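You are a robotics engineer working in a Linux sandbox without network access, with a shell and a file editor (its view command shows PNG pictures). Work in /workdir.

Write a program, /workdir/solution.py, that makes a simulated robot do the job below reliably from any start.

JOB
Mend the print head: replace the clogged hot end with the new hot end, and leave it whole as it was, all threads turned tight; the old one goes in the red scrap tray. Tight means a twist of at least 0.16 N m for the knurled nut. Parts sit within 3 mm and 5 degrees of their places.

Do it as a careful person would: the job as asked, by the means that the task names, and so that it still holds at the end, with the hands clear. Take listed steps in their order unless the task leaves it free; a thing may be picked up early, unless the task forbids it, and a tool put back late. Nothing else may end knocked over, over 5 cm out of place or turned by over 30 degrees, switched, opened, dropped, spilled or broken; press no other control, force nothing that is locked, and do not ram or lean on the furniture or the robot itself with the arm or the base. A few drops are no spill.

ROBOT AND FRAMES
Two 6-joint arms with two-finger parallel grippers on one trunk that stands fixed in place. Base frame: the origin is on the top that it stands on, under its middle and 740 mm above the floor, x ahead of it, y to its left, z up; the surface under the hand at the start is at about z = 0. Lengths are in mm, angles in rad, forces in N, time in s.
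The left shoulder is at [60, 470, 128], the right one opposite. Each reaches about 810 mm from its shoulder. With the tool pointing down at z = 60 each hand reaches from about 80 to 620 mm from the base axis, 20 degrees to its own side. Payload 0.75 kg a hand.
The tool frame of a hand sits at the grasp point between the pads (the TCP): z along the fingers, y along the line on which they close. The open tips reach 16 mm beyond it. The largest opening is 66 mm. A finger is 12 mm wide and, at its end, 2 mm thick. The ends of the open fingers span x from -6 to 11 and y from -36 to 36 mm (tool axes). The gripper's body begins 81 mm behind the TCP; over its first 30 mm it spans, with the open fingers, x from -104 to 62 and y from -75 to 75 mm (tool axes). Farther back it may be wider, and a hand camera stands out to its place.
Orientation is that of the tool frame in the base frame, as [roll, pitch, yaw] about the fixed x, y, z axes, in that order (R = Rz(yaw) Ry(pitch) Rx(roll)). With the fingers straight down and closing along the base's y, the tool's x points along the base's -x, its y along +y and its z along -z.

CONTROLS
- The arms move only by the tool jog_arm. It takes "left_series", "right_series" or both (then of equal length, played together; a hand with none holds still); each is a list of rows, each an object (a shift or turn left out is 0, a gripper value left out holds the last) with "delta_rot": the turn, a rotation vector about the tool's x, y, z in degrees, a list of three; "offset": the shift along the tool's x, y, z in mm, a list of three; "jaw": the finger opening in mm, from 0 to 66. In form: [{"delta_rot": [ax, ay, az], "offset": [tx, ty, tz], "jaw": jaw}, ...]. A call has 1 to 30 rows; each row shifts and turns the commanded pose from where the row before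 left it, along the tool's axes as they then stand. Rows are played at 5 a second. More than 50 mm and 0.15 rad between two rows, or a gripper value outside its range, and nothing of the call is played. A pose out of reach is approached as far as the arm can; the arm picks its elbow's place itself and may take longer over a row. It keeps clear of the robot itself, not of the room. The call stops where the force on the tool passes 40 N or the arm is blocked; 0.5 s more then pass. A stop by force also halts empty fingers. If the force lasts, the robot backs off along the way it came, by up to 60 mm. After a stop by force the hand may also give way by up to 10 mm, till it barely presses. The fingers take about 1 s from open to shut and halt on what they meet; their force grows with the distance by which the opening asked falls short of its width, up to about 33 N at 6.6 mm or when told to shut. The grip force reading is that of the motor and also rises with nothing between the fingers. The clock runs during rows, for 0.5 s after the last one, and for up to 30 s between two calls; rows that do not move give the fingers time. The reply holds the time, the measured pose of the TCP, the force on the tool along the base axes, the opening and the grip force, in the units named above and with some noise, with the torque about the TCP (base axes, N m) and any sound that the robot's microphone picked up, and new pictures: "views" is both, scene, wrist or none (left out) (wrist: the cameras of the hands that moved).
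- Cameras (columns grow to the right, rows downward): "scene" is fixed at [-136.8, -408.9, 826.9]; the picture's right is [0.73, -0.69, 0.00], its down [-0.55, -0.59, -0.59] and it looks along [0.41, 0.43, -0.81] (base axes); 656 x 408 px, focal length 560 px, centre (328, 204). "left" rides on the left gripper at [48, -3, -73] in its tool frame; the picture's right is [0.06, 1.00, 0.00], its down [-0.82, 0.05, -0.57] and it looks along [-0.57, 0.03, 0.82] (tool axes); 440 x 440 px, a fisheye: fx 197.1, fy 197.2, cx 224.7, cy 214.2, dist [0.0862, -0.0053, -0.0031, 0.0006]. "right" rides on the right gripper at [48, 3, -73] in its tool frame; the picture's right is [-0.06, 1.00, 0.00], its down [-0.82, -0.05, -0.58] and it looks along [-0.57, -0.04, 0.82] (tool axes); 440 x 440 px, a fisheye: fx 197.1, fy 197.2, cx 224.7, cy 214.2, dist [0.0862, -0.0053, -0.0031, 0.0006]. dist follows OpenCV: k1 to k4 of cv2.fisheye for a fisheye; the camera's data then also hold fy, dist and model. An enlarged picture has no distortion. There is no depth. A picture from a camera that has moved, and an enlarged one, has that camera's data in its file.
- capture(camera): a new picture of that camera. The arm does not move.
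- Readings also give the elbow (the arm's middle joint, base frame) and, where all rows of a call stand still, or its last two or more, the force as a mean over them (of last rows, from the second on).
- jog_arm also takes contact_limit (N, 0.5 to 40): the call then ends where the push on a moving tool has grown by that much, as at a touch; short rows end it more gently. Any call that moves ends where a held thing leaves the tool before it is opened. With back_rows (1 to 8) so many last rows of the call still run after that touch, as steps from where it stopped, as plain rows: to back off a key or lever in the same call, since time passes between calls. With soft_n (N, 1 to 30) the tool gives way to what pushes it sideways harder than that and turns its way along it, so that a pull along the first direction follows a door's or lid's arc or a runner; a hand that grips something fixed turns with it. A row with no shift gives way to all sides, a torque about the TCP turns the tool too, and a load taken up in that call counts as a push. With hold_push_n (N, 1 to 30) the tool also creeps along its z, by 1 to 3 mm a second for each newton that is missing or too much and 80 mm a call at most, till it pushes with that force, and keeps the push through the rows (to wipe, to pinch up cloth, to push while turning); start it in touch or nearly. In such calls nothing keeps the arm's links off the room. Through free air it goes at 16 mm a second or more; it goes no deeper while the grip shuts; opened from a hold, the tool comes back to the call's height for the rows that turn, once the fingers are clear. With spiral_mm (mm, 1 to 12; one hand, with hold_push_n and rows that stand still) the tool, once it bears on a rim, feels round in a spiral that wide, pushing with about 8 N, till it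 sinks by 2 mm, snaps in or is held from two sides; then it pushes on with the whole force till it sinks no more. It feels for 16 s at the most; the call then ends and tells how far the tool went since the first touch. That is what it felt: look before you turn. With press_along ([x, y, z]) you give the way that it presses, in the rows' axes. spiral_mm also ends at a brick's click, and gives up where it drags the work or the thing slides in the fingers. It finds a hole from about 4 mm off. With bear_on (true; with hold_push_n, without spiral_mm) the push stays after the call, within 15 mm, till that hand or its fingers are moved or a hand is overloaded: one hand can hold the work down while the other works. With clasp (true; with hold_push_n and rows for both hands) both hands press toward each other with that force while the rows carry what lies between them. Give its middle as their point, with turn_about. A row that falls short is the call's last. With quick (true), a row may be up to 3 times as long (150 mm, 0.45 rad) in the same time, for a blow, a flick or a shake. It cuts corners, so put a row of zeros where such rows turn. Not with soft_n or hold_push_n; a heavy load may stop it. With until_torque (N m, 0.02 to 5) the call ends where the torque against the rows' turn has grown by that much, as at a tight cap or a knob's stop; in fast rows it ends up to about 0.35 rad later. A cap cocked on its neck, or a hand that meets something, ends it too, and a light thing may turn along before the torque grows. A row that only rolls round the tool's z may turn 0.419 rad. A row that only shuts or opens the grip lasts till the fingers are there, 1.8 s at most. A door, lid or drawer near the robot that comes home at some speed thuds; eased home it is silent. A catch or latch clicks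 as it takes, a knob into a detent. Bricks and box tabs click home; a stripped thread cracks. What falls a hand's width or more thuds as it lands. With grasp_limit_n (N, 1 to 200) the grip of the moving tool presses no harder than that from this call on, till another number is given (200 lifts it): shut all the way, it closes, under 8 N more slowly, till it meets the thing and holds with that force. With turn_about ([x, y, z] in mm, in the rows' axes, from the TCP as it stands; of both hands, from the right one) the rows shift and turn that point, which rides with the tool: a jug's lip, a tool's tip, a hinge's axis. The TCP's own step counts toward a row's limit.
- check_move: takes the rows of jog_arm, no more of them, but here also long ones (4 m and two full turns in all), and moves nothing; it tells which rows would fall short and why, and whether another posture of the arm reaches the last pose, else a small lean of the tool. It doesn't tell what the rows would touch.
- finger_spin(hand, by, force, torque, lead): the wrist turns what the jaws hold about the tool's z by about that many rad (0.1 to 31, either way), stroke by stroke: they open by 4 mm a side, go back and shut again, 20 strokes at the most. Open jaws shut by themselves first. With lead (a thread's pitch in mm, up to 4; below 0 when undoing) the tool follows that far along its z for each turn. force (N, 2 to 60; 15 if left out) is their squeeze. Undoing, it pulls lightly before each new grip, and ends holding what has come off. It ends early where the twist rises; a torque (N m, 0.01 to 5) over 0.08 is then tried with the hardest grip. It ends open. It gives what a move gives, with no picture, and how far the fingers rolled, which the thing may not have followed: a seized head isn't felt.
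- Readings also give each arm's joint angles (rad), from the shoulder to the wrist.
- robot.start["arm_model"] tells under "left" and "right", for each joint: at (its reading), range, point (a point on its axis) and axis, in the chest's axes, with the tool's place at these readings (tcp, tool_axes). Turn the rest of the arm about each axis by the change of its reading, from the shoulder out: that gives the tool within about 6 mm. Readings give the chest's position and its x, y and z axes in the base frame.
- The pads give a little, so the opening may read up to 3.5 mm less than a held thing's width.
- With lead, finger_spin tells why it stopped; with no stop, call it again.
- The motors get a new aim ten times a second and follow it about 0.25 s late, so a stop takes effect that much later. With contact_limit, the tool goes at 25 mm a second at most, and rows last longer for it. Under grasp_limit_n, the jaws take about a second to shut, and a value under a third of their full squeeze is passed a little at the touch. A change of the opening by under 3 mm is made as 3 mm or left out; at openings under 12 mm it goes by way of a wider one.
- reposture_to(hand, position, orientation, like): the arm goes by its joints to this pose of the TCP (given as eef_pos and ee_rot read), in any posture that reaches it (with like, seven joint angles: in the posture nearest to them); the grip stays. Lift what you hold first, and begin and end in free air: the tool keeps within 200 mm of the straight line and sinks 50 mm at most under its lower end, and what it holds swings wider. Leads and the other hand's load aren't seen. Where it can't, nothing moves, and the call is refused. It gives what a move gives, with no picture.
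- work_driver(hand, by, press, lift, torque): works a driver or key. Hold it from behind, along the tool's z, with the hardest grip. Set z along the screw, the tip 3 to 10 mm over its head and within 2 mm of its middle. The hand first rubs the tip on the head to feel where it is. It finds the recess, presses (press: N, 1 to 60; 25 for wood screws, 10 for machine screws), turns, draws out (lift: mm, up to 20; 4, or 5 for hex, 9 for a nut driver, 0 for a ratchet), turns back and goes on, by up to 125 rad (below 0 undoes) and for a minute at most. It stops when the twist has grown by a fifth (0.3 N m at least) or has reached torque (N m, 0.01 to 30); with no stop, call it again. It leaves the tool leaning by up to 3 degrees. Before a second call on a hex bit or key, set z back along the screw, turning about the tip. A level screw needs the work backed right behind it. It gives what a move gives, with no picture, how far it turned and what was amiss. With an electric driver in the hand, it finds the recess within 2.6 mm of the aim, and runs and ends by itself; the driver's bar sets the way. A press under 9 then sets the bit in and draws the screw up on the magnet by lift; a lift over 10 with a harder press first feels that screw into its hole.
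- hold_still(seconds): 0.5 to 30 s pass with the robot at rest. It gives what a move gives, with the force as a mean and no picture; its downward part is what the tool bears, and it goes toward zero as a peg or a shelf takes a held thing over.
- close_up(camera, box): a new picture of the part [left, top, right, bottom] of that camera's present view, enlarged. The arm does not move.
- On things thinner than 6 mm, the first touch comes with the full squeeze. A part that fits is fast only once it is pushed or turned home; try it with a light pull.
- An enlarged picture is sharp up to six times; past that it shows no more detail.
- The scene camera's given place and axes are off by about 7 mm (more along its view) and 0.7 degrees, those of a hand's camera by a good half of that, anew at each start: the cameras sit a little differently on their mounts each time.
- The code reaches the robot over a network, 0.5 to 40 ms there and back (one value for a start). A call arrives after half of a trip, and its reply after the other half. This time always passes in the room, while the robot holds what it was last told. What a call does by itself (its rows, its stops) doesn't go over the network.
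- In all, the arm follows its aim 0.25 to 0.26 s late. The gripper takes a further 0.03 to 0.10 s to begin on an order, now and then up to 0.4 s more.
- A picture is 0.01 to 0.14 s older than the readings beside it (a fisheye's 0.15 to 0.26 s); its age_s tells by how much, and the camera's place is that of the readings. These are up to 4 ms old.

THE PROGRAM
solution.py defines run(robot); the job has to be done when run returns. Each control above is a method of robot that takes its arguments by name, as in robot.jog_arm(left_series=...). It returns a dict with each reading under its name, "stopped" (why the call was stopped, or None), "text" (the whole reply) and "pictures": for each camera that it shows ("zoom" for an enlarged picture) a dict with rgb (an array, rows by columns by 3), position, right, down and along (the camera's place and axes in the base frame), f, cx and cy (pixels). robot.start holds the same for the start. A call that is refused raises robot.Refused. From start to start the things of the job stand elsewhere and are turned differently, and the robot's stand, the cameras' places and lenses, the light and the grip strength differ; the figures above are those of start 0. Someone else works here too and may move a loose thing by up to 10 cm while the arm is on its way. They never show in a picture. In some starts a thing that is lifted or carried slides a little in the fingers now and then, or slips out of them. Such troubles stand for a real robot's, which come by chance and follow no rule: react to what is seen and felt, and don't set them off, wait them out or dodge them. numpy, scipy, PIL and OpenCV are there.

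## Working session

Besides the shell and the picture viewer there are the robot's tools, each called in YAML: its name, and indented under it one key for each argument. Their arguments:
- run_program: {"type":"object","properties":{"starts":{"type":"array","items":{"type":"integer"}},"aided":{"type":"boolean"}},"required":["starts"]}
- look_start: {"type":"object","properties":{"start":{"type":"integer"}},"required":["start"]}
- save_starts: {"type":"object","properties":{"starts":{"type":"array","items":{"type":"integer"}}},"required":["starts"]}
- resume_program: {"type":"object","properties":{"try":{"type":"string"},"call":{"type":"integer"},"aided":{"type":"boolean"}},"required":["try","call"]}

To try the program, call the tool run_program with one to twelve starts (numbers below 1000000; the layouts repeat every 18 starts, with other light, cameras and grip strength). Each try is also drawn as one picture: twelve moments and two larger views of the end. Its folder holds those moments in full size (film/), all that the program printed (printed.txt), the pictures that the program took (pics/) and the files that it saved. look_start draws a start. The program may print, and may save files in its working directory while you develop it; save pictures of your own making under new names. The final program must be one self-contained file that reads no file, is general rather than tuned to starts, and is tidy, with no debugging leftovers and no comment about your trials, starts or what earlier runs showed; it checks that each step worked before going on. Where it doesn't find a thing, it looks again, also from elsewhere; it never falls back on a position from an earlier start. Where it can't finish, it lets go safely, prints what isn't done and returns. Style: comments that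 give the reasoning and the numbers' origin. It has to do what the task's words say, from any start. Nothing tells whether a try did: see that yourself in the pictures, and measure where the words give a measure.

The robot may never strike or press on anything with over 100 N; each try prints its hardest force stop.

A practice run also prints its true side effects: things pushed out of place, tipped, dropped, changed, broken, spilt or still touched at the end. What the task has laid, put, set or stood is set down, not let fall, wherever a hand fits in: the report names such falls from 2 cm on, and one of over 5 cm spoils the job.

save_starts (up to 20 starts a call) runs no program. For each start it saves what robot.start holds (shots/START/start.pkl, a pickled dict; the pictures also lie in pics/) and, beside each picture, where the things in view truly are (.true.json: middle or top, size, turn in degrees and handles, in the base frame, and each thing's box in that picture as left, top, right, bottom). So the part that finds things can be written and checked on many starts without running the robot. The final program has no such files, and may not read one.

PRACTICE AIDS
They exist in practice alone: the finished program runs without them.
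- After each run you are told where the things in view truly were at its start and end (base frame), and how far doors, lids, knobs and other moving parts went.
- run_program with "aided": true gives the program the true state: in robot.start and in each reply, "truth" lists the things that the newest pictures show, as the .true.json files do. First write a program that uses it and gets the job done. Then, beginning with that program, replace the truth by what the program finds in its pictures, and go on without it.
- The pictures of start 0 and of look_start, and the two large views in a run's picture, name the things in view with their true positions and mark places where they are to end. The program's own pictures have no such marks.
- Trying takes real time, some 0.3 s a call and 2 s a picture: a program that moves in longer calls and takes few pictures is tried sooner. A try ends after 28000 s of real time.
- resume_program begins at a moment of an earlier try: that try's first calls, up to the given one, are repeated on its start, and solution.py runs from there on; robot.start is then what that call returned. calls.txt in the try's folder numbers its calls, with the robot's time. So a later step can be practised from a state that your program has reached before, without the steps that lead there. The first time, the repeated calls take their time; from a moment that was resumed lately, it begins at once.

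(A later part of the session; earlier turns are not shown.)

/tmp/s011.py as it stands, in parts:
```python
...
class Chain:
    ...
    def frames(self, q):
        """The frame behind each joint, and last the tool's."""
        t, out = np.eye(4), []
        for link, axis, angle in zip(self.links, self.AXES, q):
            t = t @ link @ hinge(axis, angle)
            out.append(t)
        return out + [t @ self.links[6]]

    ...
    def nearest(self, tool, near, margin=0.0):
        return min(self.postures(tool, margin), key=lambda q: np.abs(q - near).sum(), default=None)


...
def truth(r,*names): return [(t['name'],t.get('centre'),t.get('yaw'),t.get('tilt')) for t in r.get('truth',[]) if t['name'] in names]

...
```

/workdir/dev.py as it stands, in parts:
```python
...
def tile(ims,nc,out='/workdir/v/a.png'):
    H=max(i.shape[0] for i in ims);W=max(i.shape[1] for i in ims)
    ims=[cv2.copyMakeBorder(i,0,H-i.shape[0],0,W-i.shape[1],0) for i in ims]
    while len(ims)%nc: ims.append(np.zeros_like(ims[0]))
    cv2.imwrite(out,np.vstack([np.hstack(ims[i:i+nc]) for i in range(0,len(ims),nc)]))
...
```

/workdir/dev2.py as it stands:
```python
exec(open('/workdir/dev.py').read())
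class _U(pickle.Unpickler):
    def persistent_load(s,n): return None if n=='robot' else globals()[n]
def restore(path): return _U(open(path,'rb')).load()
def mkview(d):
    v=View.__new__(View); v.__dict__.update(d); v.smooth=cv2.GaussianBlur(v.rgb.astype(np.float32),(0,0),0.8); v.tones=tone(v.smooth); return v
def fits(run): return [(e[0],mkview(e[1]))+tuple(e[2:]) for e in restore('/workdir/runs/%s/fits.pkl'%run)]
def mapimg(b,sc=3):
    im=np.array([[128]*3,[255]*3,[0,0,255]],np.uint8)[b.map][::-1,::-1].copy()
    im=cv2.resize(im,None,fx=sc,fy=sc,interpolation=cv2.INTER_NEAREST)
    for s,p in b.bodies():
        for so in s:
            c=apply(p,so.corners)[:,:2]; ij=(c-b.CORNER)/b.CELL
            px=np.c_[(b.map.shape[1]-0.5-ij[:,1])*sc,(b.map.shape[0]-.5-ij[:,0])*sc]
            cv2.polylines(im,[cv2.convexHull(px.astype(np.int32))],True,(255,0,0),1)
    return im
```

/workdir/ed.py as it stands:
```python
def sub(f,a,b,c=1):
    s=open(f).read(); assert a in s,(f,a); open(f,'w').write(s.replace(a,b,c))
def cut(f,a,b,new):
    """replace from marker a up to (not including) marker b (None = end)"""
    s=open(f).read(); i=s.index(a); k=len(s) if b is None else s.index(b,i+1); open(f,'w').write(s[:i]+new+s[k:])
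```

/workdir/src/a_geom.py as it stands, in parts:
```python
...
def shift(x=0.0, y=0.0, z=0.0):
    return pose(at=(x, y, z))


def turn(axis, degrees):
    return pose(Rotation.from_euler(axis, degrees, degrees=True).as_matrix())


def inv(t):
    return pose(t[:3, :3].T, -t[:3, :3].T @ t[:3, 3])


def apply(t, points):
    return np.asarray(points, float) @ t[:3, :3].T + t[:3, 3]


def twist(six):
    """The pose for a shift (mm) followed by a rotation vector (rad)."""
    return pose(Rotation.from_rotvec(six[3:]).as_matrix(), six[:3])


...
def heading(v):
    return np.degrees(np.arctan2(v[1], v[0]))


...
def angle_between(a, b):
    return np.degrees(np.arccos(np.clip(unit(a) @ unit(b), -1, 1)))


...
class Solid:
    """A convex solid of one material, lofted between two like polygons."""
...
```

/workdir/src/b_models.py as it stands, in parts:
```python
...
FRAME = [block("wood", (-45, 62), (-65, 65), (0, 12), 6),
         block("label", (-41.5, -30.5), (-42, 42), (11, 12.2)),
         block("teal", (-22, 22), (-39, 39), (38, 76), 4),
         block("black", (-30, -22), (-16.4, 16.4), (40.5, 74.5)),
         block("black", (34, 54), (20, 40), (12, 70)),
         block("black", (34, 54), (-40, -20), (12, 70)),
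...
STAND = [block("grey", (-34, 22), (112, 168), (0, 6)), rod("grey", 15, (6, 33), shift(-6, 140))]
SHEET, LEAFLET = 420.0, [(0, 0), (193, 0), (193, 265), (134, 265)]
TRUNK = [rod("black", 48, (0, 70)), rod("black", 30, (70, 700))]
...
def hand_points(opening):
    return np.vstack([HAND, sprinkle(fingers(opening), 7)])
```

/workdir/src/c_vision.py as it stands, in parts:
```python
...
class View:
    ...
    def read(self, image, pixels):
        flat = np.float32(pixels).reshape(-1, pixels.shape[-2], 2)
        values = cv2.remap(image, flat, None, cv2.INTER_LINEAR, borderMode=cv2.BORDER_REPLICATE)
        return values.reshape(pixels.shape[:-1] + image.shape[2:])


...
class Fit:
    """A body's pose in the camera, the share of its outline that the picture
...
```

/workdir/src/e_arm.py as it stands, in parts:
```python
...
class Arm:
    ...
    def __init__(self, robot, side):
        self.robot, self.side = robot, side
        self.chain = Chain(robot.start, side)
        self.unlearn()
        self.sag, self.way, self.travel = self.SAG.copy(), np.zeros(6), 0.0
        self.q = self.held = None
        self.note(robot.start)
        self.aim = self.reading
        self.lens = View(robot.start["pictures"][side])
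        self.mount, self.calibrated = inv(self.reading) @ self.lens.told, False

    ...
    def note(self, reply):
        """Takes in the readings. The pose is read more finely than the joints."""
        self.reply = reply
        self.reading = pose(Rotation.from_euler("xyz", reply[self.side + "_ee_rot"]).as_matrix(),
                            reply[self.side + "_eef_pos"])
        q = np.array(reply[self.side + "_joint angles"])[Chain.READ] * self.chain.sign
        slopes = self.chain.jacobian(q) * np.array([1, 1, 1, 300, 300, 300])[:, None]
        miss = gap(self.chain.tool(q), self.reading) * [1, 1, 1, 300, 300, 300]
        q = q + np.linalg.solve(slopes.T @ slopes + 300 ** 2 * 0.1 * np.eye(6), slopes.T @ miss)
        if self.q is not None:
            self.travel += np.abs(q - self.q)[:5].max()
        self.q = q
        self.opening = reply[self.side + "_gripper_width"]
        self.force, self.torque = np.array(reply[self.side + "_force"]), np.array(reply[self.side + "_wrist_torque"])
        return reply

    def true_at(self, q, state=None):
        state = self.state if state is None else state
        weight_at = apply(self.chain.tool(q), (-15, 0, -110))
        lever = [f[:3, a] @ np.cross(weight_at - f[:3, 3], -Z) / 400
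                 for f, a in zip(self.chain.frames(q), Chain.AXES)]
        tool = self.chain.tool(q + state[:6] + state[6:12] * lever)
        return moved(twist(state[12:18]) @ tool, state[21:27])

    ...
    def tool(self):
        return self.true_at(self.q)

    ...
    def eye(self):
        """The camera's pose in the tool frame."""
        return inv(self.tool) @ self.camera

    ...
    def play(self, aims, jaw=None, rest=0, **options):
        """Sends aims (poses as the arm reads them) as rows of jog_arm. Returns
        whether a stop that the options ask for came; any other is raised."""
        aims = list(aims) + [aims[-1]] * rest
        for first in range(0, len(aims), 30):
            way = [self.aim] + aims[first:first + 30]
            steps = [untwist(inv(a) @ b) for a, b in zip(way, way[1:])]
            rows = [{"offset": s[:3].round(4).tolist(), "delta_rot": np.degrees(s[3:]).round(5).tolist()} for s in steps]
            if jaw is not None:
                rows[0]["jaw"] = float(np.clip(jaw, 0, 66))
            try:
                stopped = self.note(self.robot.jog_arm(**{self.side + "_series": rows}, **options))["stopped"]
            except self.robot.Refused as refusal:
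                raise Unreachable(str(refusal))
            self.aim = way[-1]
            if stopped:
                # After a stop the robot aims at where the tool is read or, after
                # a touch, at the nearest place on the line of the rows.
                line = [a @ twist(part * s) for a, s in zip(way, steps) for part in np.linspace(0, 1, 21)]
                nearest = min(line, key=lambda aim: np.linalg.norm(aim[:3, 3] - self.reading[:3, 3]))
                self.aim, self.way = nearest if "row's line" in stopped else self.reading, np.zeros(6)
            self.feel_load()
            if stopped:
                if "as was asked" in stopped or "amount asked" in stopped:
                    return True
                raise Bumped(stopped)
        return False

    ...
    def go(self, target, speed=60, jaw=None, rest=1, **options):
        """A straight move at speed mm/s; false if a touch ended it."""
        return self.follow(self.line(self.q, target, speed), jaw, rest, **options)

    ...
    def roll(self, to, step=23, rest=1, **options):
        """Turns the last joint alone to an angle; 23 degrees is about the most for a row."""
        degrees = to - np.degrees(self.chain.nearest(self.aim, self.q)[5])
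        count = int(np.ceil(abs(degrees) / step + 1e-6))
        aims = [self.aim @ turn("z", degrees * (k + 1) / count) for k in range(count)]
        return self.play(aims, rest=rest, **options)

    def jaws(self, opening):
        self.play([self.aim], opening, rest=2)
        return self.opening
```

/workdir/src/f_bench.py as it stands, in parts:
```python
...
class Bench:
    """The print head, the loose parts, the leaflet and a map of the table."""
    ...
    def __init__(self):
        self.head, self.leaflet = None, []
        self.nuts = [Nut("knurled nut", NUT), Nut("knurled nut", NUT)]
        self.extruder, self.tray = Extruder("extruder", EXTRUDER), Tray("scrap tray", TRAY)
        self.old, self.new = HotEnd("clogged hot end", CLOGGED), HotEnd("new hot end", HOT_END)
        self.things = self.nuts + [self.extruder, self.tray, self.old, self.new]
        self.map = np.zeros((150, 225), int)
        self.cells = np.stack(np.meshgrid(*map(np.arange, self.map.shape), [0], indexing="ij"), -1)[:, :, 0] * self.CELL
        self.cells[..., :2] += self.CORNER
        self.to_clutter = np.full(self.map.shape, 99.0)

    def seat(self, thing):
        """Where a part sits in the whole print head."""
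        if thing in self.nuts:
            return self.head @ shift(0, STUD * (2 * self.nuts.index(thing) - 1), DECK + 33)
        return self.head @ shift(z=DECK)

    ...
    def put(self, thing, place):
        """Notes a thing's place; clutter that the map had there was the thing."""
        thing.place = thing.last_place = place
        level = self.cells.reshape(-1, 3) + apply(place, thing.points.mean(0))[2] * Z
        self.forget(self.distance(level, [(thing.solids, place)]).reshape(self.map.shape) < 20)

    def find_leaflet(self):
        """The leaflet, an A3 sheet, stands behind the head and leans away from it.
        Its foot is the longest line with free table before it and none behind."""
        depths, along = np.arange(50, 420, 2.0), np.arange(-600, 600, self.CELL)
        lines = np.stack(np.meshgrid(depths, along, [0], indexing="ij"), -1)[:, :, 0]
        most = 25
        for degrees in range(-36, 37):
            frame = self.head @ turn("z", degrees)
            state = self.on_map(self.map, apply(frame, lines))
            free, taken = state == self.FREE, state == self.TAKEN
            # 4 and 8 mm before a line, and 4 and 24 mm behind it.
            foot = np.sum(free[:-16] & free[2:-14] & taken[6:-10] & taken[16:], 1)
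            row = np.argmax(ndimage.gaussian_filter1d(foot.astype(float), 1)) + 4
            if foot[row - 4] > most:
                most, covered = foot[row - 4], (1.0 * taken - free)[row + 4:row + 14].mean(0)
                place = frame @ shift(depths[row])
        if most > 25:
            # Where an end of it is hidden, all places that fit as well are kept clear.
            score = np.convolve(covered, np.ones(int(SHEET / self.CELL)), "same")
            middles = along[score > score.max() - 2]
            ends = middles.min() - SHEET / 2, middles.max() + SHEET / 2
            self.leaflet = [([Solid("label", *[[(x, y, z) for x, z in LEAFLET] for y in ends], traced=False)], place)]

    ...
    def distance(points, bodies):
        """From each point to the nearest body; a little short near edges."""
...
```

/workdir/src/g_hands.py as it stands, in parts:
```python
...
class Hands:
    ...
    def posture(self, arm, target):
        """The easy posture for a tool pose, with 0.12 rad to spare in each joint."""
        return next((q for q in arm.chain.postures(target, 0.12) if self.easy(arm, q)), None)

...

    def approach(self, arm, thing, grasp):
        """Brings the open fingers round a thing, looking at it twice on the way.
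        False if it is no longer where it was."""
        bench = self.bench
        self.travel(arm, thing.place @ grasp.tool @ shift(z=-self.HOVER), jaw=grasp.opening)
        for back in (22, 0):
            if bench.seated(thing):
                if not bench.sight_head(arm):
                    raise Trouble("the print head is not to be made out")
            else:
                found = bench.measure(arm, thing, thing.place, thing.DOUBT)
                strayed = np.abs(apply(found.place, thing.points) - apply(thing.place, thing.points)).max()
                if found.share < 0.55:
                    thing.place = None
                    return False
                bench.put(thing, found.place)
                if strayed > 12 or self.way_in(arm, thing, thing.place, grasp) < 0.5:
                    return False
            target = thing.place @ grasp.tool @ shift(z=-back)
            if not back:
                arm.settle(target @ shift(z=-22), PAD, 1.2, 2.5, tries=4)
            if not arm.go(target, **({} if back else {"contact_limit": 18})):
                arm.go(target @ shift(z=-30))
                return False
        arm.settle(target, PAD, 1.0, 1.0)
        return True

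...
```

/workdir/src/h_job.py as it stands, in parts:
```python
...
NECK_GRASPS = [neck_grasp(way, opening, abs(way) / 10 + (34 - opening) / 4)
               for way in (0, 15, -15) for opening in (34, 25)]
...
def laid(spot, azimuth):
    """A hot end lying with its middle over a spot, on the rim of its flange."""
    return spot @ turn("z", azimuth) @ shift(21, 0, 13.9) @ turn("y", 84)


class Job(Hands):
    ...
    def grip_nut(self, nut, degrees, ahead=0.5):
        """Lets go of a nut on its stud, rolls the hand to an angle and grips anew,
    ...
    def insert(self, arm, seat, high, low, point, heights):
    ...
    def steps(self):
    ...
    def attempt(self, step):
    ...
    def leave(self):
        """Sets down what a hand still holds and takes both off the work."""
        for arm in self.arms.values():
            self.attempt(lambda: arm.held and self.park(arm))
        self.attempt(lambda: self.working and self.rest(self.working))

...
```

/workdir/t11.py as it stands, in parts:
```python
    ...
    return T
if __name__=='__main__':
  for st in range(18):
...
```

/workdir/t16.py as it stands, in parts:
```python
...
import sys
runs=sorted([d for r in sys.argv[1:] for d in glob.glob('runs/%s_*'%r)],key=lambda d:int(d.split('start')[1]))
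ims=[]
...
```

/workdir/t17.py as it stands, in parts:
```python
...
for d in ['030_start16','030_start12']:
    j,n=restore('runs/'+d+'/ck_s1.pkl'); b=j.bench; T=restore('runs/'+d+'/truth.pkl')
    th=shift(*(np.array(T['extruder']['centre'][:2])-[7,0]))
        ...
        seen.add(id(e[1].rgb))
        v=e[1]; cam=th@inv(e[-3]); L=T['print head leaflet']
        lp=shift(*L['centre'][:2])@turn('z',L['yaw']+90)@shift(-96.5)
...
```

View /workdir/v/a.png

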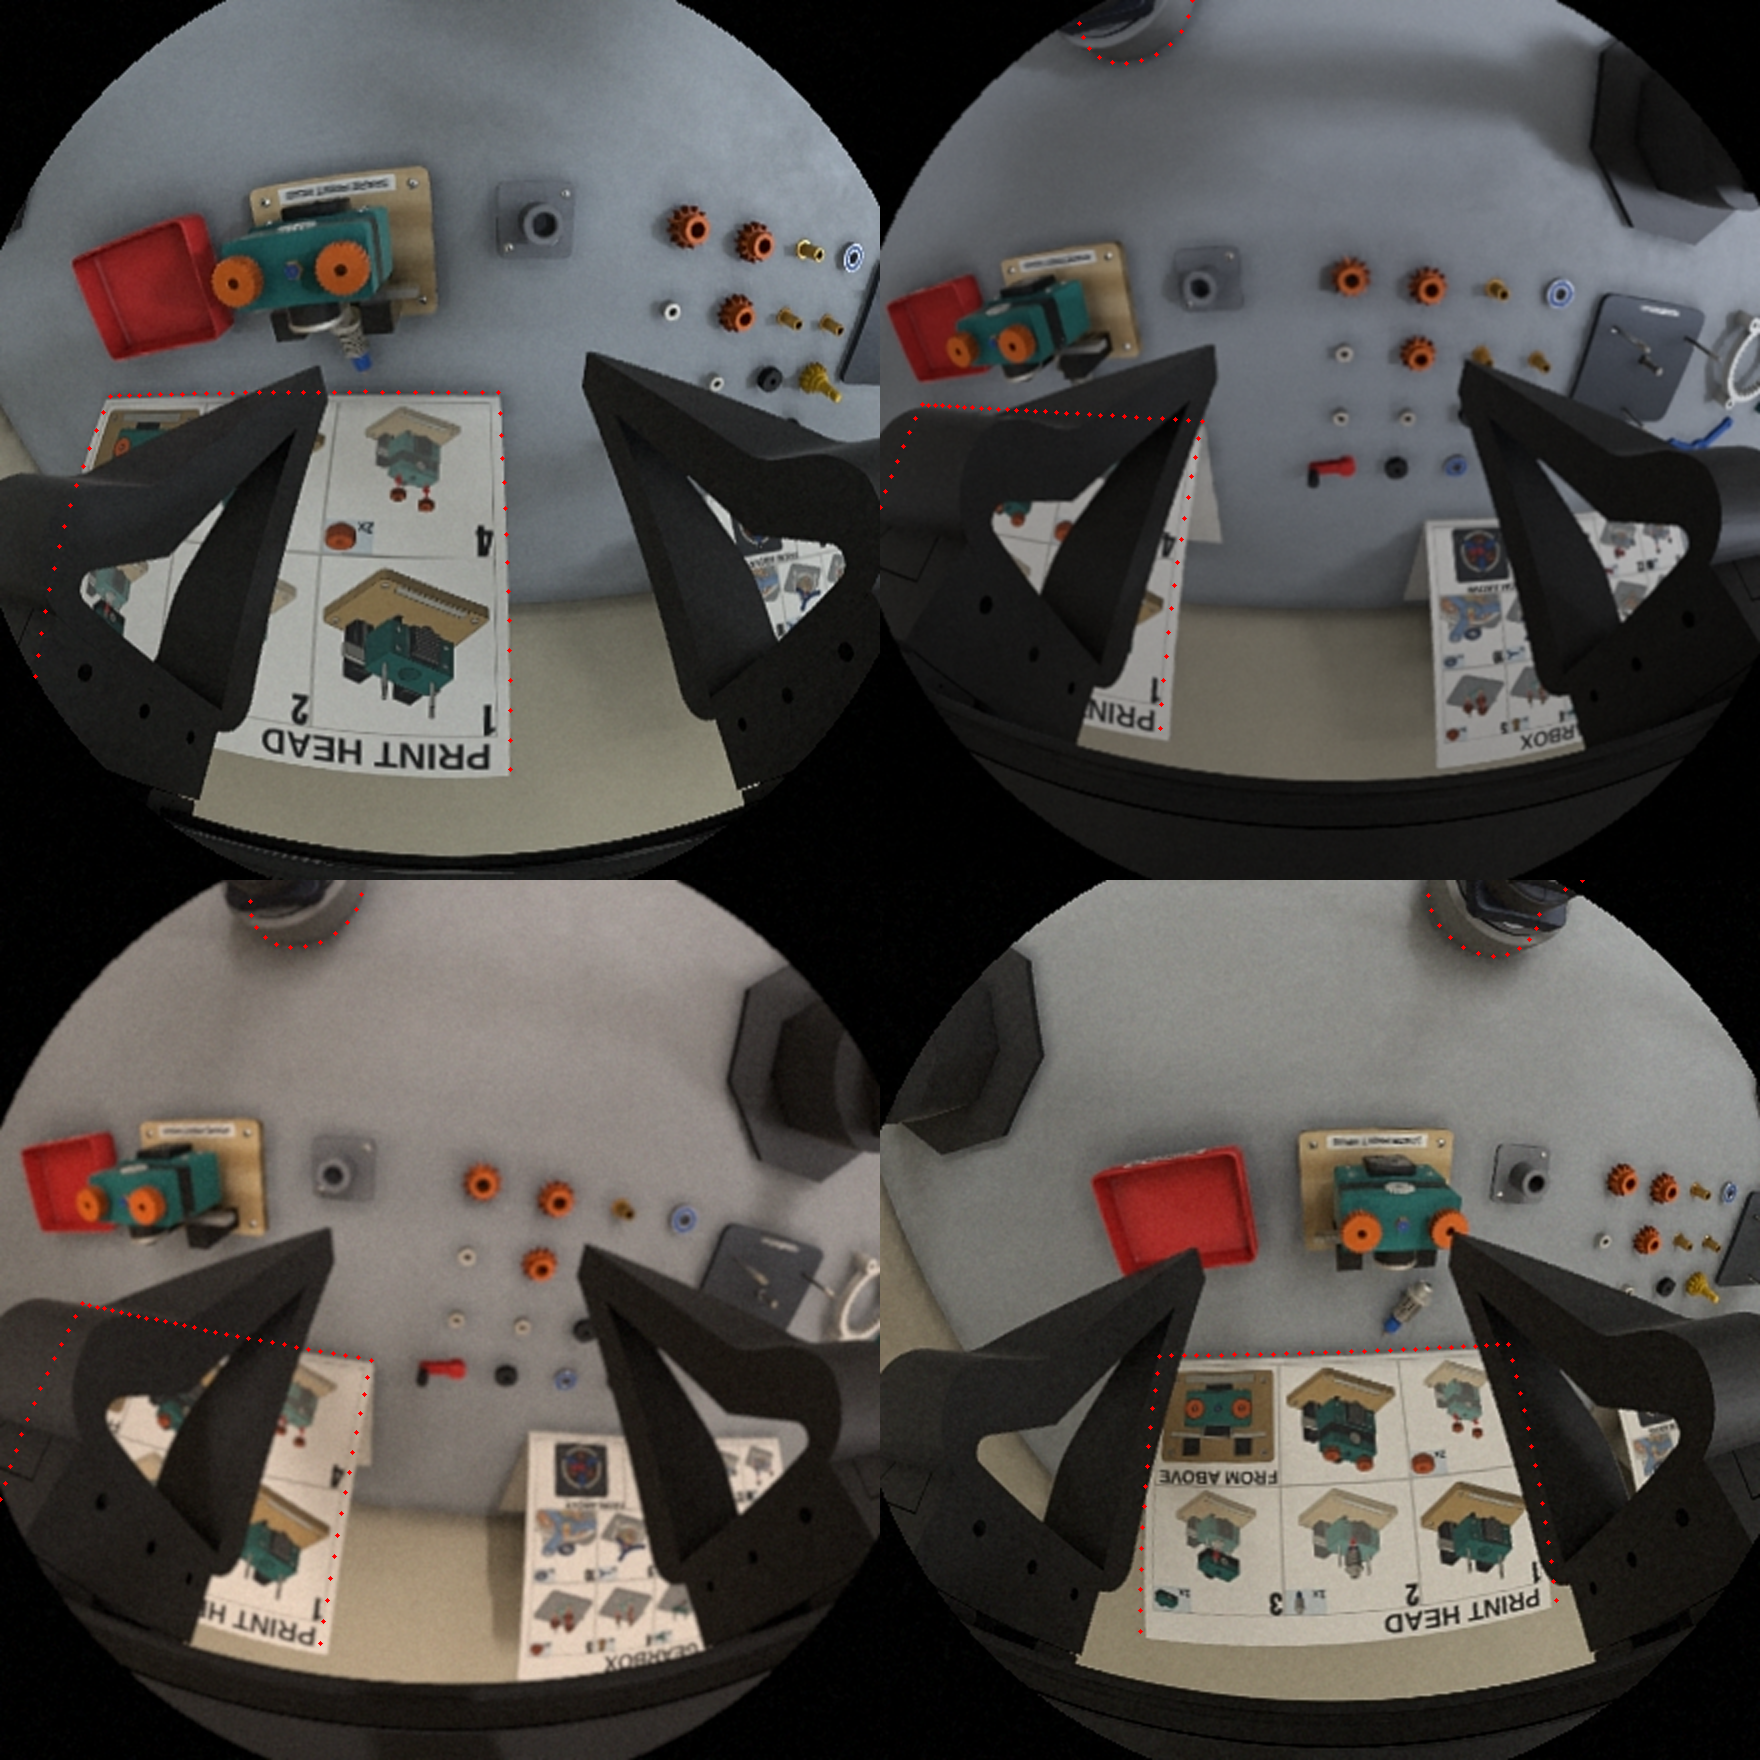

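```bash
cd /workdir && cat > e1.py <<'E'
from ed import *
sub('src/f_bench.py','''                place = frame @ shift(depths[row])
''','''                # The map has every edge two pixels, here 6 mm, too far out.
                place = frame @ shift(depths[row] + 6)
''')
E
python3 e1.py; cat > dry.py <<'E'
# offline dry run: perfect arm, perfect vision; tests the planning and checks every row for collisions with the true world
exec(open('/workdir/dev2.py').read())
import copy,traceback,builtins
LOG=[]
def log(*a): pass
def checkpoint(*a): pass
def print(*a): LOG.append(' '.join(map(str,a)))
Arm.FRICTION=np.zeros(6); Arm.SAG=np.zeros(6)
class Fake:
    class Refused(Exception): pass
    def __init__(s,job): s.job=job; s.rows=0; s.calls=0; s.want=0; s.worst={}; s.step=''
    def jog_arm(s,**k):
        side='left' if 'left_series' in k else 'right'; arm=s.job.arms[side]; P=arm.reading; q=arm.q; o=arm.opening; b=s.job.bench
        for r in k[side+'_series']:
            assert np.linalg.norm(r['offset'])<=50 and (np.linalg.norm(r['delta_rot'])<=8.59 or (np.abs(r['delta_rot'][:2]).max()<1e-3 and abs(r['delta_rot'][2])<24)),r
            P=P@twist(np.r_[r['offset'],np.radians(r['delta_rot'])]); q2=arm.chain.nearest(P,q); assert q2 is not None,'out of reach'
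            assert np.abs(q2-q).max()<.6,('jump',q,q2)
            same=np.abs(q2-q).max()<1e-4; q=q2
            if 'jaw' in r: o=r['jaw'] if r['jaw']>0 else s.want
            s.rows+=1
            if same: continue
            T=arm.true_at(q); pts=apply(T,hand_points(round(o)))
            bodies=[('trunk',TRUNK,np.eye(4)),('head',FRAME,b.head),('stand',STAND,b.head),('leaf',*s.leaf)]+[(t.name,t.solids,s.job.true[t]) for t in b.things if t is not arm.held and t is not s.target and s.job.true.get(t) is not None and not (t is b.tray and s.target is b.old)]
            F=arm.chain.frames(q); links=np.vstack([np.linspace(F[1][:3,3],F[2][:3,3],8),np.linspace(F[2][:3,3],F[4][:3,3],12)])
            for n,so,p in bodies:
                d=b.distance(pts,[(so,p)]).min()
                if n in('leaf','trunk'): d=min(d,b.distance(links,[(so,p)]).min()-35)
                if d<s.worst.get((s.step,n),2): s.worst[(s.step,n)]=round(d,1)
        s.calls+=1
        return {'stopped':None,side+'_ee_rot':Rotation.from_matrix(P[:3,:3]).as_euler('xyz'),side+'_eef_pos':P[:3,3],side+'_joint angles':np.insert(q*arm.chain.sign,2,0),side+'_gripper_width':o,side+'_force':[0,0,0],side+'_wrist_torque':[0,0,0]}
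Arm.picture=lambda s:None
Arm.calibrate=lambda s:setattr(s,'calibrated',True)
Bench.sight_head=lambda *a,**k:True
Bench.chart=lambda *a:None
def _measure(s,arm,thing,place,doubt):
    p=J.true[thing]; near=np.linalg.norm(p[:3,3]-place[:3,3])<15
    return Fit(p,1.0*near,100,1)
Bench.measure=_measure
def _spot(s,arm,view,thing): s.put(thing,J.true[thing]); return True
Bench.spot=_spot
Hands.check_grip=lambda s,a:True
def wrapm(cls,name,pre=None,post=None):
    o=getattr(cls,name)
    def f(s,*a,**k):
        x=pre(s,*a,**k) if pre else None; r=o(s,*a,**k)
        if post: post(s,x,r)
        return r
    setattr(cls,name,f)
def _pre(s,arm,thing,grasp): R.want=grasp.width; R.target=thing; 
wrapm(Hands,'approach',_pre)
def _take(s,arm,thing,grasp):
    if isinstance(thing,HotEnd) and thing is s.bench.new: LOG.append('%s:%s%.0f'%(arm.side[0],'neck' if grasp in NECK_GRASPS else 'fin',grasp.cost))
wrapm(Hands,'take',_take)
def _rel(s,arm,*a): s.true[arm.held]=arm.tool@arm.held.grip
wrapm(Hands,'release',_rel)
def _stuck(s,arm): 
    if arm.held: s.true[arm.held]=s.bench.seat(arm.held)
    return arm.held is not None
Job.stuck=_stuck
def _rd(s,nut): s.grip_nut(nut,-s.SWING); s.right.roll(s.SWING); nut.place=s.bench.seat(nut)
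Job.run_down=_rd
def _ti(s,nut): s.right.jaws(35); s.right.go(shift(z=30)@s.right.tool)
Job.tighten=_ti
def dry(d,change=None,last=99):
    global J,R
    J,n=restore(d+'/ck_s1.pkl'); T=restore(d+'/truth.pkl'); b=J.bench; b.find_leaflet(); R=Fake(J); R.target=None; LOG.clear()
    C=b.head@inv(shift(*(np.array(T['extruder']['centre'][:2])-[7,0]))); L=T.get('print head leaflet')
    R.leaf=b.leaflet[0] if not L else ([Solid("label",*[[(x,y,z) for x,z in LEAFLET] for y in (-210,210)])],C@shift(*L['centre'][:2])@turn('z',L['yaw']+90)@shift(-96.5))
    for a in J.arms.values(): a.robot=R; a.sag=np.zeros(6); a.aim=a.reading
    J.true={t:t.place for t in b.things}
    p=b.new.place; tilt=angle_between(p[:3,2],Z)
    if tilt>78: b.new.place=J.true[b.new]=laid(shift(*apply(p,(0,0,-21))[:2]),heading(p[:3,2]))
    else: b.new.place=J.true[b.new]=C@shift(*T['new hot end']['centre'])@turn('z',T['new hot end']['yaw']-90)@turn('y',68)@shift(z=21)
    if change: change(J)
    ok=True
    try:
        for k,(name,step) in list(enumerate(J.steps()))[1:last]:
            R.step=k
            if not J.attempt(step): LOG.append('FAILED '+name); ok=False; break
        J.leave()
    except Exception: LOG.append(traceback.format_exc()[-700:]); ok=False
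    return ok
RUNS=sorted([d for r in ('028','029','030') for d in glob.glob('runs/%s_*'%r)],key=lambda d:int(d.split('start')[1]))
def report(tag,ok,t):
    L=[l for i,l in enumerate(LOG) if l not in LOG[:i] or ':' in l[:2]]
    builtins.print(tag,'OK' if ok else 'FAIL','%.0fs'%(time.time()-t),'rows',R.rows,L,{k:float(v) for k,v in R.worst.items()},flush=True)
if __name__=='__main__':
    for st in map(int,sys.argv[1:]):
        t=time.time(); report(st,dry(RUNS[st]),t)
E
export OMP_NUM_THREADS=1 OPENBLAS_NUM_THREADS=1; (timeout 550 python3 dry.py 0 1 2 3 4 5 6 7 8 > v/d1.txt 2>&1 &  timeout 550 python3 dry.py 9 10 11 12 13 14 15 16 17 > v/d2.txt 2>&1; wait); cat v/d1.txt v/d2.txt | cut -c1-600
```

```text
0 FAIL 5s rows 172 ['trying again: the right arm finds no free way', 'FAILED take off the second nut'] {}
1 FAIL 54s rows 596 ['l:fin3', 'trying again: there is no room to grip the new hot end', 'FAILED fit the new hot end'] {}
2 FAIL 24s rows 308 ['trying again: the right arm finds no free way', 'FAILED take off the extruder', "while backing off: a pose is out of the right arm's reach"] {}
3 FAIL 22s rows 700 ['l:neck0', "trying again: the new hot end doesn't sit in its place", 'trying again: there is no room to grip the new hot end', "while backing off: a pose is out of the right arm's reach", 'FAILED fit the new hot end'] {(5, 'head'): 2.0}
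4 FAIL 45s rows 547 ['trying again: the right arm finds no free way', 'r:fin4', 'trying again: there is no room to grip the new hot end', "while backing off: a pose is out of the right arm's reach", 'FAILED fit the new hot end'] {}
5 FAIL 21s rows 735 ['l:neck0', "trying again: the new hot end doesn't sit in its place", 'trying again: there is no room to grip the new hot end', 'FAILED fit the new hot end'] {(5, 'head'): 2.0}
6 FAIL 58s rows 508 ['trying again: the right arm finds no free way', 'trying again: there is no room to grip the new hot end', 'FAILED fit the new hot end'] {}
7 FAIL 22s rows 672 ['trying again: the right arm finds no free way', 'r:neck0', "trying again: the new hot end doesn't sit in its place", 'trying again: there is no room to grip the new hot end', 'FAILED fit the new hot end'] {(5, 'head'): 2.0}
8 FAIL 18s rows 654 ['l:fin0', 'trying again: the left arm finds no free way', 'FAILED fit the new hot end'] {}
9 FAIL 31s rows 490 ['trying again: the right arm finds no free way', 'trying again: there is no room to grip the new hot end', 'FAILED fit the new hot end'] {}
10 FAIL 29s rows 594 ['r:fin2', 'trying again: the right arm finds no free way', 'FAILED fit the new hot end'] {}
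11 FAIL 32s rows 555 ['r:fin0', 'trying again: the right arm finds no free way', 'FAILED fit the new hot end'] {}
12 FAIL 24s rows 755 ['l:neck2', "trying again: the new hot end doesn't sit in its place", 'trying again: there is no room to grip the new hot end', 'FAILED fit the new hot end'] {(5, 'head'): 2.0}
13 FAIL 5s rows 171 ['trying again: the right arm finds no free way', 'FAILED take off the second nut'] {}
14 FAIL 26s rows 827 ['trying again: the right arm finds no free way', 'l:neck0', "trying again: the new hot end doesn't sit in its place", 'trying again: there is no room to grip the new hot end', "while backing off: a pose is out of the right arm's reach", 'FAILED fit the new hot end'] {(5, 'head'): 2.0}
15 FAIL 16s rows 594 ['trying again: the right arm finds no free way', 'r:fin2', 'FAILED fit the new hot end'] {}
16 FAIL 47s rows 576 ['trying again: the right arm finds no free way', 'r:fin2', 'trying again: there is no room to grip the new hot end', "while backing off: a pose is out of the right arm's reach", 'FAILED fit the new hot end'] {}
17 FAIL 7s rows 362 ['trying again: the right arm finds no free way', "while backing off: a pose is out of the right arm's reach", 'FAILED put the clogged hot end in the tray'] {}
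```

```bash
cd /workdir && cat > e1.py <<'E'
from ed import *
sub('dry.py','''def _rel(s,arm,*a): s.true[arm.held]=arm.tool@arm.held.grip
wrapm(Hands,'release',_rel)''','''def _rel(s,arm,*a):
    t=arm.held; p=arm.tool@t.grip
    up=(s.bench.seat(t)[2,3]-p[2,3]) if p[2,3]>60 else 4*(t is s.bench.old)-apply(p,t.points)[:,2].min()+5*isinstance(t,Nut)
    R.quiet=True; arm.go(shift(z=up)@arm.tool); s.true[t]=arm.tool@t.grip; R.target=t; R.quiet=False
wrapm(Hands,'release',_rel)
_tr=Hands.travel
def _travel(s,arm,target,*a,**k):
    try: return _tr(s,arm,target,*a,**k)
    except Unreachable:
        if VERB: builtins.print('   travel fails',arm.side,'q',arm.q,'here',arm.tool[:3,3],'to',target[:3,3],s.posture(arm,target),'held',arm.held and arm.held.name)
        global BAD
        BAD=copy.deepcopy((s.bench,{k:v for k,v in arm.__dict__.items() if k!='robot'},target)) if BAD is None else BAD
        raise
Hands.travel=_travel; VERB=os.environ.get('V'); BAD=None''')
sub('dry.py',"if same: continue","if same or s.quiet: continue")
sub('dry.py',"s.step=''","s.step=''; s.quiet=False")
E
python3 e1.py; export OMP_NUM_THREADS=1 OPENBLAS_NUM_THREADS=1; (V=1 timeout 550 python3 dry.py 0 2 4 6 8 13 > v/d1.txt 2>&1 &  V=1 timeout 550 python3 dry.py 9 10 11 15 17 > v/d2.txt 2>&1; wait); cat v/d1.txt v/d2.txt | uniq | cut -c1-260
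```

```text
   travel fails right q [ 1.48  0.17  1.91  0.04  1.06 -2.38] here [ 79.63 -96.34  67.  ] to [177.22  -8.73 201.  ] [1.32 0.42 1.07 0.   1.65 2.62] held None
   travel fails right q [ 1.48  0.11  1.84  0.04  1.18 -2.38] here [ 79.63 -96.34 107.  ] to [177.22  -8.73 201.  ] [1.32 0.42 1.07 0.   1.65 2.62] held None
   travel fails right q [ 1.48  0.07  1.76  0.04  1.31 -2.38] here [ 79.63 -96.34 147.  ] to [177.22  -8.73 201.  ] [1.32 0.42 1.07 0.   1.65 2.62] held None
   travel fails right q [ 1.48  0.05  1.65  0.04  1.44 -2.38] here [ 79.63 -96.34 187.  ] to [177.22  -8.73 201.  ] [1.32 0.42 1.07 0.   1.65 2.62] held None
0 FAIL 4s rows 174 ['trying again: the right arm finds no free way', 'FAILED take off the second nut'] {}
   travel fails right q [ 1.17  0.4   1.24  0.01  1.48 -0.36] here [249.5  -32.07 162.  ] to [ 123.13 -224.78  104.  ] [ 1.32 -0.25  2.27  0.    1.12 -0.21] held extruder
   travel fails right q [ 1.17  0.4   1.16  0.01  1.56 -0.36] here [249.5  -32.07 187.  ] to [ 123.13 -224.78  104.  ] [ 1.32 -0.25  2.27  0.    1.12 -0.21] held extruder
   travel fails right q [ 1.17  0.41  1.06  0.01  1.65 -0.36] here [249.5  -32.07 212.  ] to [ 123.13 -224.78  104.  ] [ 1.32 -0.25  2.27  0.    1.12 -0.21] held extruder
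   travel fails right q [ 1.17  0.42  0.95  0.01  1.74 -0.36] here [249.5  -32.07 237.  ] to [ 123.13 -224.78  104.  ] [ 1.32 -0.25  2.27  0.    1.12 -0.21] held extruder
   travel fails right q [ 1.17  0.45  0.81  0.01  1.85 -0.36] here [249.5  -32.07 262.  ] to [ 123.13 -224.78  104.  ] [ 1.32 -0.25  2.27  0.    1.12 -0.21] held extruder
   travel fails right q [ 1.17  0.51  0.63  0.01  1.98 -0.36] here [249.5  -32.07 287.  ] to [ 123.13 -224.78  104.  ] [ 1.32 -0.25  2.27  0.    1.12 -0.21] held extruder
2 FAIL 22s rows 309 ['trying again: the right arm finds no free way', 'FAILED take off the extruder', "while backing off: a pose is out of the right arm's reach"] {}
   travel fails right q [ 1.11  0.24  1.48  0.02  1.43 -0.46] here [244.16 -84.54 162.  ] to [  98.98 -212.46  104.  ] [ 1.42 -0.23  2.25 -0.    1.12 -0.16] held extruder
4 OK 19s rows 1165 ['trying again: the right arm finds no free way', 'r:fin4', 'l:neck0'] {(5, 'head'): 2.0}
6 FAIL 58s rows 507 ['trying again: there is no room to grip the new hot end', 'FAILED fit the new hot end'] {}
   travel fails left q [-1.45  0.18  1.97 -0.05  0.9  -2.88] here [97.1  80.38 51.07] to [484.86 180.32  91.07] [-0.58  0.68  1.01 -0.05  1.55 -0.48] held new hot end
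   travel fails left q [-1.45  0.14  1.93 -0.05  0.98 -2.89] here [97.1  80.38 76.07] to [484.86 180.32  91.07] [-0.58  0.68  1.01 -0.05  1.55 -0.48] held new hot end
   travel fails left q [-1.45  0.1   1.89 -0.05  1.06 -2.89] here [ 97.1   80.38 101.07] to [484.86 180.32  91.07] [-0.58  0.68  1.01 -0.05  1.55 -0.48] held new hot end
   travel fails left q [-1.45  0.07  1.84 -0.05  1.14 -2.89] here [ 97.1   80.38 126.07] to [484.86 180.32  91.07] [-0.58  0.68  1.01 -0.05  1.55 -0.48] held new hot end
8 FAIL 18s rows 661 ['l:fin0', 'trying again: the left arm finds no free way', 'FAILED fit the new hot end'] {}
   travel fails right q [ 1.48  0.15  1.93  0.04  1.02 -2.39] here [ 79.63 -96.34  67.  ] to [175.54  -4.48 201.  ] [1.33 0.44 1.05 0.   1.66 2.62] held None
   travel fails right q [ 1.48  0.1   1.86  0.04  1.15 -2.39] here [ 79.63 -96.34 107.  ] to [175.54  -4.48 201.  ] [1.33 0.44 1.05 0.   1.66 2.62] held None
   travel fails right q [ 1.48  0.05  1.78  0.04  1.28 -2.39] here [ 79.63 -96.34 147.  ] to [175.54  -4.48 201.  ] [1.33 0.44 1.05 0.   1.66 2.62] held None
   travel fails right q [ 1.48  0.03  1.67  0.04  1.41 -2.39] here [ 79.63 -96.34 187.  ] to [175.54  -4.48 201.  ] [1.33 0.44 1.05 0.   1.66 2.62] held None
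13 FAIL 4s rows 173 ['trying again: the right arm finds no free way', 'FAILED take off the second nut'] {}
   travel fails right q [ 0.76 -0.27  2.64  1.96  0.87 -2.38] here [ 192.73 -151.07  163.66] to [ 207.1  -358.23   94.88] [ 0.45 -0.56  2.55  0.21  1.07  1.89] held clogged hot end
   travel fails right q [ 0.76 -0.36  2.59  1.85  0.83 -2.22] here [ 192.73 -151.07  188.66] to [ 207.1  -358.23   94.88] [ 0.45 -0.56  2.55  0.21  1.07  1.89] held clogged hot end
9 FAIL 29s rows 497 ['trying again: the right arm finds no free way', 'trying again: there is no room to grip the new hot end', 'FAILED fit the new hot end'] {}
   travel fails right q [ 1.42  0.62  1.26  0.2   1.4  -0.5 ] here [90.62 13.35 51.14] to [  90.65 -241.53   91.14] [ 1.3  -0.21  2.3   0.17  1.2  -0.66] held new hot end
   travel fails right q [ 1.42  0.59  1.22  0.19  1.47 -0.49] here [90.62 13.35 76.14] to [  90.65 -241.53   91.14] [ 1.3  -0.21  2.3   0.17  1.2  -0.66] held new hot end
   travel fails right q [ 1.42  0.57  1.17  0.19  1.54 -0.48] here [ 90.62  13.35 101.14] to [  90.65 -241.53   91.14] [ 1.3  -0.21  2.3   0.17  1.2  -0.66] held new hot end
   travel fails right q [ 1.42  0.56  1.11  0.19  1.61 -0.47] here [ 90.62  13.35 126.14] to [  90.65 -241.53   91.14] [ 1.3  -0.21  2.3   0.17  1.2  -0.66] held new hot end
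   travel fails right q [ 1.42  0.55  1.04  0.19  1.69 -0.45] here [ 90.62  13.35 151.14] to [  90.65 -253.53   91.14] [ 1.29 -0.25  2.33  0.16  1.21 -0.67] held new hot end
   travel fails right q [ 1.42  0.55  0.95  0.2   1.77 -0.44] here [ 90.62  13.35 176.14] to [  90.65 -253.53   91.14] [ 1.29 -0.25  2.33  0.16  1.21 -0.67] held new hot end
   travel fails right q [ 1.42  0.57  0.84  0.2   1.86 -0.42] here [ 90.62  13.35 201.14] to [  90.65 -253.53   91.14] [ 1.29 -0.25  2.33  0.16  1.21 -0.67] held new hot end
   travel fails right q [ 1.42  0.6   0.7   0.21  1.97 -0.4 ] here [ 90.62  13.35 226.14] to [  90.65 -253.53   91.14] [ 1.29 -0.25  2.33  0.16  1.21 -0.67] held new hot end
10 FAIL 28s rows 600 ['r:fin2', 'trying again: the right arm finds no free way', 'FAILED fit the new hot end'] {}
   travel fails right q [ 1.46  0.47  1.51 -0.13  1.15  1.63] here [140.23  -8.68  51.7 ] to [ 137.06 -229.01   91.7 ] [ 1.34 -0.24  2.31 -0.12  1.06  1.51] held new hot end
   travel fails right q [ 1.46  0.43  1.47 -0.13  1.22  1.62] here [140.23  -8.68  76.7 ] to [ 137.06 -229.01   91.7 ] [ 1.34 -0.24  2.31 -0.12  1.06  1.51] held new hot end
   travel fails right q [ 1.46  0.41  1.43 -0.13  1.29  1.61] here [140.23  -8.68 101.7 ] to [ 137.06 -229.01   91.7 ] [ 1.34 -0.24  2.31 -0.12  1.06  1.51] held new hot end
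   travel fails right q [ 1.46  0.39  1.37 -0.13  1.36  1.6 ] here [140.23  -8.68 126.7 ] to [ 137.06 -229.01   91.7 ] [ 1.34 -0.24  2.31 -0.12  1.06  1.51] held new hot end
   travel fails right q [ 1.46  0.38  1.31 -0.12  1.44  1.59] here [140.23  -8.68 151.7 ] to [  94.94 -226.99   91.7 ] [ 1.34 -0.25  2.32  0.12  1.09 -1.74] held new hot end
   travel fails right q [ 1.46  0.37  1.24 -0.12  1.52  1.58] here [140.23  -8.68 176.7 ] to [  94.94 -226.99   91.7 ] [ 1.34 -0.25  2.32  0.12  1.09 -1.74] held new hot end
   travel fails right q [ 1.46  0.37  1.15 -0.12  1.6   1.58] here [140.23  -8.68 201.7 ] to [  94.94 -226.99   91.7 ] [ 1.34 -0.25  2.32  0.12  1.09 -1.74] held new hot end
   travel fails right q [ 1.46  0.38  1.05 -0.12  1.69  1.57] here [140.23  -8.68 226.7 ] to [  94.94 -226.99   91.7 ] [ 1.34 -0.25  2.32  0.12  1.09 -1.74] held new hot end
11 FAIL 33s rows 560 ['r:fin0', 'trying again: the right arm finds no free way', 'FAILED fit the new hot end'] {}
   travel fails right q [ 1.09 -0.02  2.38  2.26  0.62 -2.55] here [199.85 -44.95 163.67] to [ 210.73 -250.2    97.4 ] [ 0.89 -0.28  2.34  0.14  0.96  2.36] held clogged hot end
   travel fails right q [ 1.26  0.76  1.   -0.1   1.19  0.32] here [269.48  72.94  51.82] to [  86.38 -192.86   91.82] [ 1.6  -0.17  2.24 -0.2   1.05  1.55] held new hot end
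   travel fails right q [ 1.26  0.75  0.95 -0.1   1.26  0.32] here [269.48  72.94  76.82] to [  86.38 -192.86   91.82] [ 1.6  -0.17  2.24 -0.2   1.05  1.55] held new hot end
   travel fails right q [ 1.26  0.74  0.88 -0.1   1.34  0.31] here [269.48  72.94 101.82] to [  86.38 -192.86   91.82] [ 1.6  -0.17  2.24 -0.2   1.05  1.55] held new hot end
   travel fails right q [ 1.26  0.74  0.8  -0.1   1.42  0.31] here [269.48  72.94 126.82] to [  86.38 -192.86   91.82] [ 1.6  -0.17  2.24 -0.2   1.05  1.55] held new hot end
15 FAIL 17s rows 600 ['trying again: the right arm finds no free way', 'r:fin2', 'FAILED fit the new hot end'] {}
   travel fails right q [ 1.48  0.84  0.76 -0.02  1.55  1.5 ] here [119.32  88.91  79.  ] to [ 245.09 -116.36  112.96] [ 0.73  0.08  2.5   2.1   0.95 -2.65] held None
   travel fails right q [ 1.48  0.85  0.6  -0.02  1.69  1.5 ] here [119.32  88.91 119.  ] to [ 245.09 -116.36  112.96] [ 0.73  0.08  2.5   2.1   0.95 -2.65] held None
17 FAIL 6s rows 361 ['trying again: the right arm finds no free way', "while backing off: a pose is out of the right arm's reach", 'FAILED put the clogged hot end in the tray'] {}
```

```bash
cd /workdir && grep -il "blocked" runs/*/printed.txt runs/*/log.txt runs/*/calls.txt 2>/dev/null | head; grep -h -i -B3 -A1 "blocked\|passed" runs/01[0-5]*/log.txt runs/01[0-5]*/printed.txt 2>/dev/null | cut -c1-250 | head -30; python3 - <<'E'
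exec(open('dev2.py').read())
j,n=restore('runs/028_start0/ck_s1.pkl'); c=j.right.chain; print(c.upper,c.fore,c.hand,c.lean,c.limits.T)
E
```

```text
runs/011_start2/printed.txt
runs/027_start16/printed.txt
runs/027_start16/log.txt
    ~~~~^^^^^^^^^^^^^^^^^^
  File "solution.py", line 628, in go
    raise Bumped(reply["stopped"])
<run_path>.Bumped: stopped in row 8 (right hand): the arm was blocked (upper arm on something outside); the commanded pose is now the measured one
305.8540992041794 299.9964499789956 199.73509956940467 0.19580936622482564 [[-3.05 -1.82  0.03 -3.05 -1.83 -3.05]
 [ 3.05  1.22  3.11  3.05  2.2   3.05]]
```

```bash
cd /workdir && tail -8 runs/011_start2/calls.txt | cut -c1-400; head -c 1500 runs/011_start2/printed.txt; ls runs/011_start2 runs/011_start2/film
```

```text
78 110.9 s jog_arm
79 114.5 s jog_arm
80 115.6 s jog_arm
81 116.9 s jog_arm
82 116.9 s close_up
83 117.8 s jog_arm
84 120.8 s jog_arm
85 123.3 s jog_arm
Traceback (most recent call last):
  File "solution.py", line 718, in run
    try: run2(robot)
         ~~~~^^^^^^^
  File "solution.py", line 758, in run2
    travel(spot,DOWN)
    ~~~~~~^^^^^^^^^^^
  File "solution.py", line 738, in travel
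    a.go(tg,speed=150,**k)
    ~~~~^^^^^^^^^^^^^^^^^^
  File "solution.py", line 628, in go
    raise Bumped(reply["stopped"])
<run_path>.Bumped: stopped in row 8 (right hand): the arm was blocked (upper arm on something outside); the commanded pose is now the measured one
runs/011_start2:
calls.txt
film
film.png
log.txt
out.pkl
pics
printed.txt
solution.py

runs/011_start2/film:
00_0s.png
01_11s.png
02_25s.png
03_37s.png
04_50s.png
05_62s.png
06_68s.png
07_79s.png
08_90s.png
09_102s.png
10_114s.png
11_123s.png
```

```bash
cd /workdir && sed -n 730,765p runs/011_start2/solution.py | cut -c1-220; python3 - <<'E'
exec(open('dev2.py').read())
a=cv2.imread('runs/011_start2/film/11_123s.png'); b=cv2.imread('shots/2/pics/000_scene.png') if os.path.exists('shots/2/pics/000_scene.png') else cv2.imread('runs/011_start2/pics/000_scene.png')
print(a.shape,b.shape); tile([a,b],2)
E
```

```text
    def yawfor(p,q6):
        return turn('z',heading(np.array(p[:2])-a.chain.shoulder[:2])-q6)
    def travel(p,rot,z=190,**k):
        t=a.tool
        if t[2,3]<z-5: a.go(shift(z=z-t[2,3])@t,speed=100)
        tg=shift(p[0],p[1],z)@rot
        dq=a.joints_for(tg,np.r_[a.q[:5],0])[5]-a.q[5]
        if abs(dq)>.5: a.roll(np.degrees(dq+a.q[5]))
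        a.go(tg,speed=150,**k)
    for s in (-1,1):
        P=H@shift(0,28*s,0); yaw=yawfor(P[:3,3],150)
        ON=FRAME+EX+(N[1] if s<0 else [])
        travel(P[:3,3],yaw@DOWN,jaw=36)
        for z in (150,128):
            tg=P@shift(z=z)@yaw@DOWN
            a.go(tg,speed=60,rest=1); look(a,H,ON+N[s]); a.settle(tg,(0,0,10))
        for k in range(10):
            a.jaws(0,grasp_limit_n=20)
            a.roll(-150)
            z0=a.tool[2,3]; aim=a.aim
            a.play([shift(z=8)@aim],rest=2)
            if a.tool[2,3]-z0>2: break
            a.play([aim],34,rest=2); a.roll(150); st('back')
            tg=shift(z=.67)@tg; a.settle(tg,(0,0,10),1,1.2)
        log('strokes',k+1)
        a.go(shift(z=30)@a.tool,speed=60,rest=1)
        shot(a,'nut in hand',apply(a.tool,[[-20,-20,0],[20,20,50]]))
        spot=(110,-200+40*s)
        travel(spot,DOWN)
        a.go(shift(*spot,40)@DOWN,speed=100,rest=1); a.settle(shift(*spot,40)@DOWN,across=1.5)
        for z in range(30,5,-3):
            a.go(shift(*spot,z)@DOWN,speed=30,rest=1); log('down',z,a.tool[2,3].round(1),a.force)
            if a.tool[2,3]>z+4: break
        a.play([a.relax()],rest=1); a.jaws(40)
        a.go(shift(*spot,70)@DOWN,speed=60,rest=2); shot(a,'nut',cube(shift(*spot),(-20,-20,0),(20,20,20)))
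    travel(H[:3,3],turn('z',90)@DOWN,jaw=66)
(400, 640, 3) (408, 656, 3)
```

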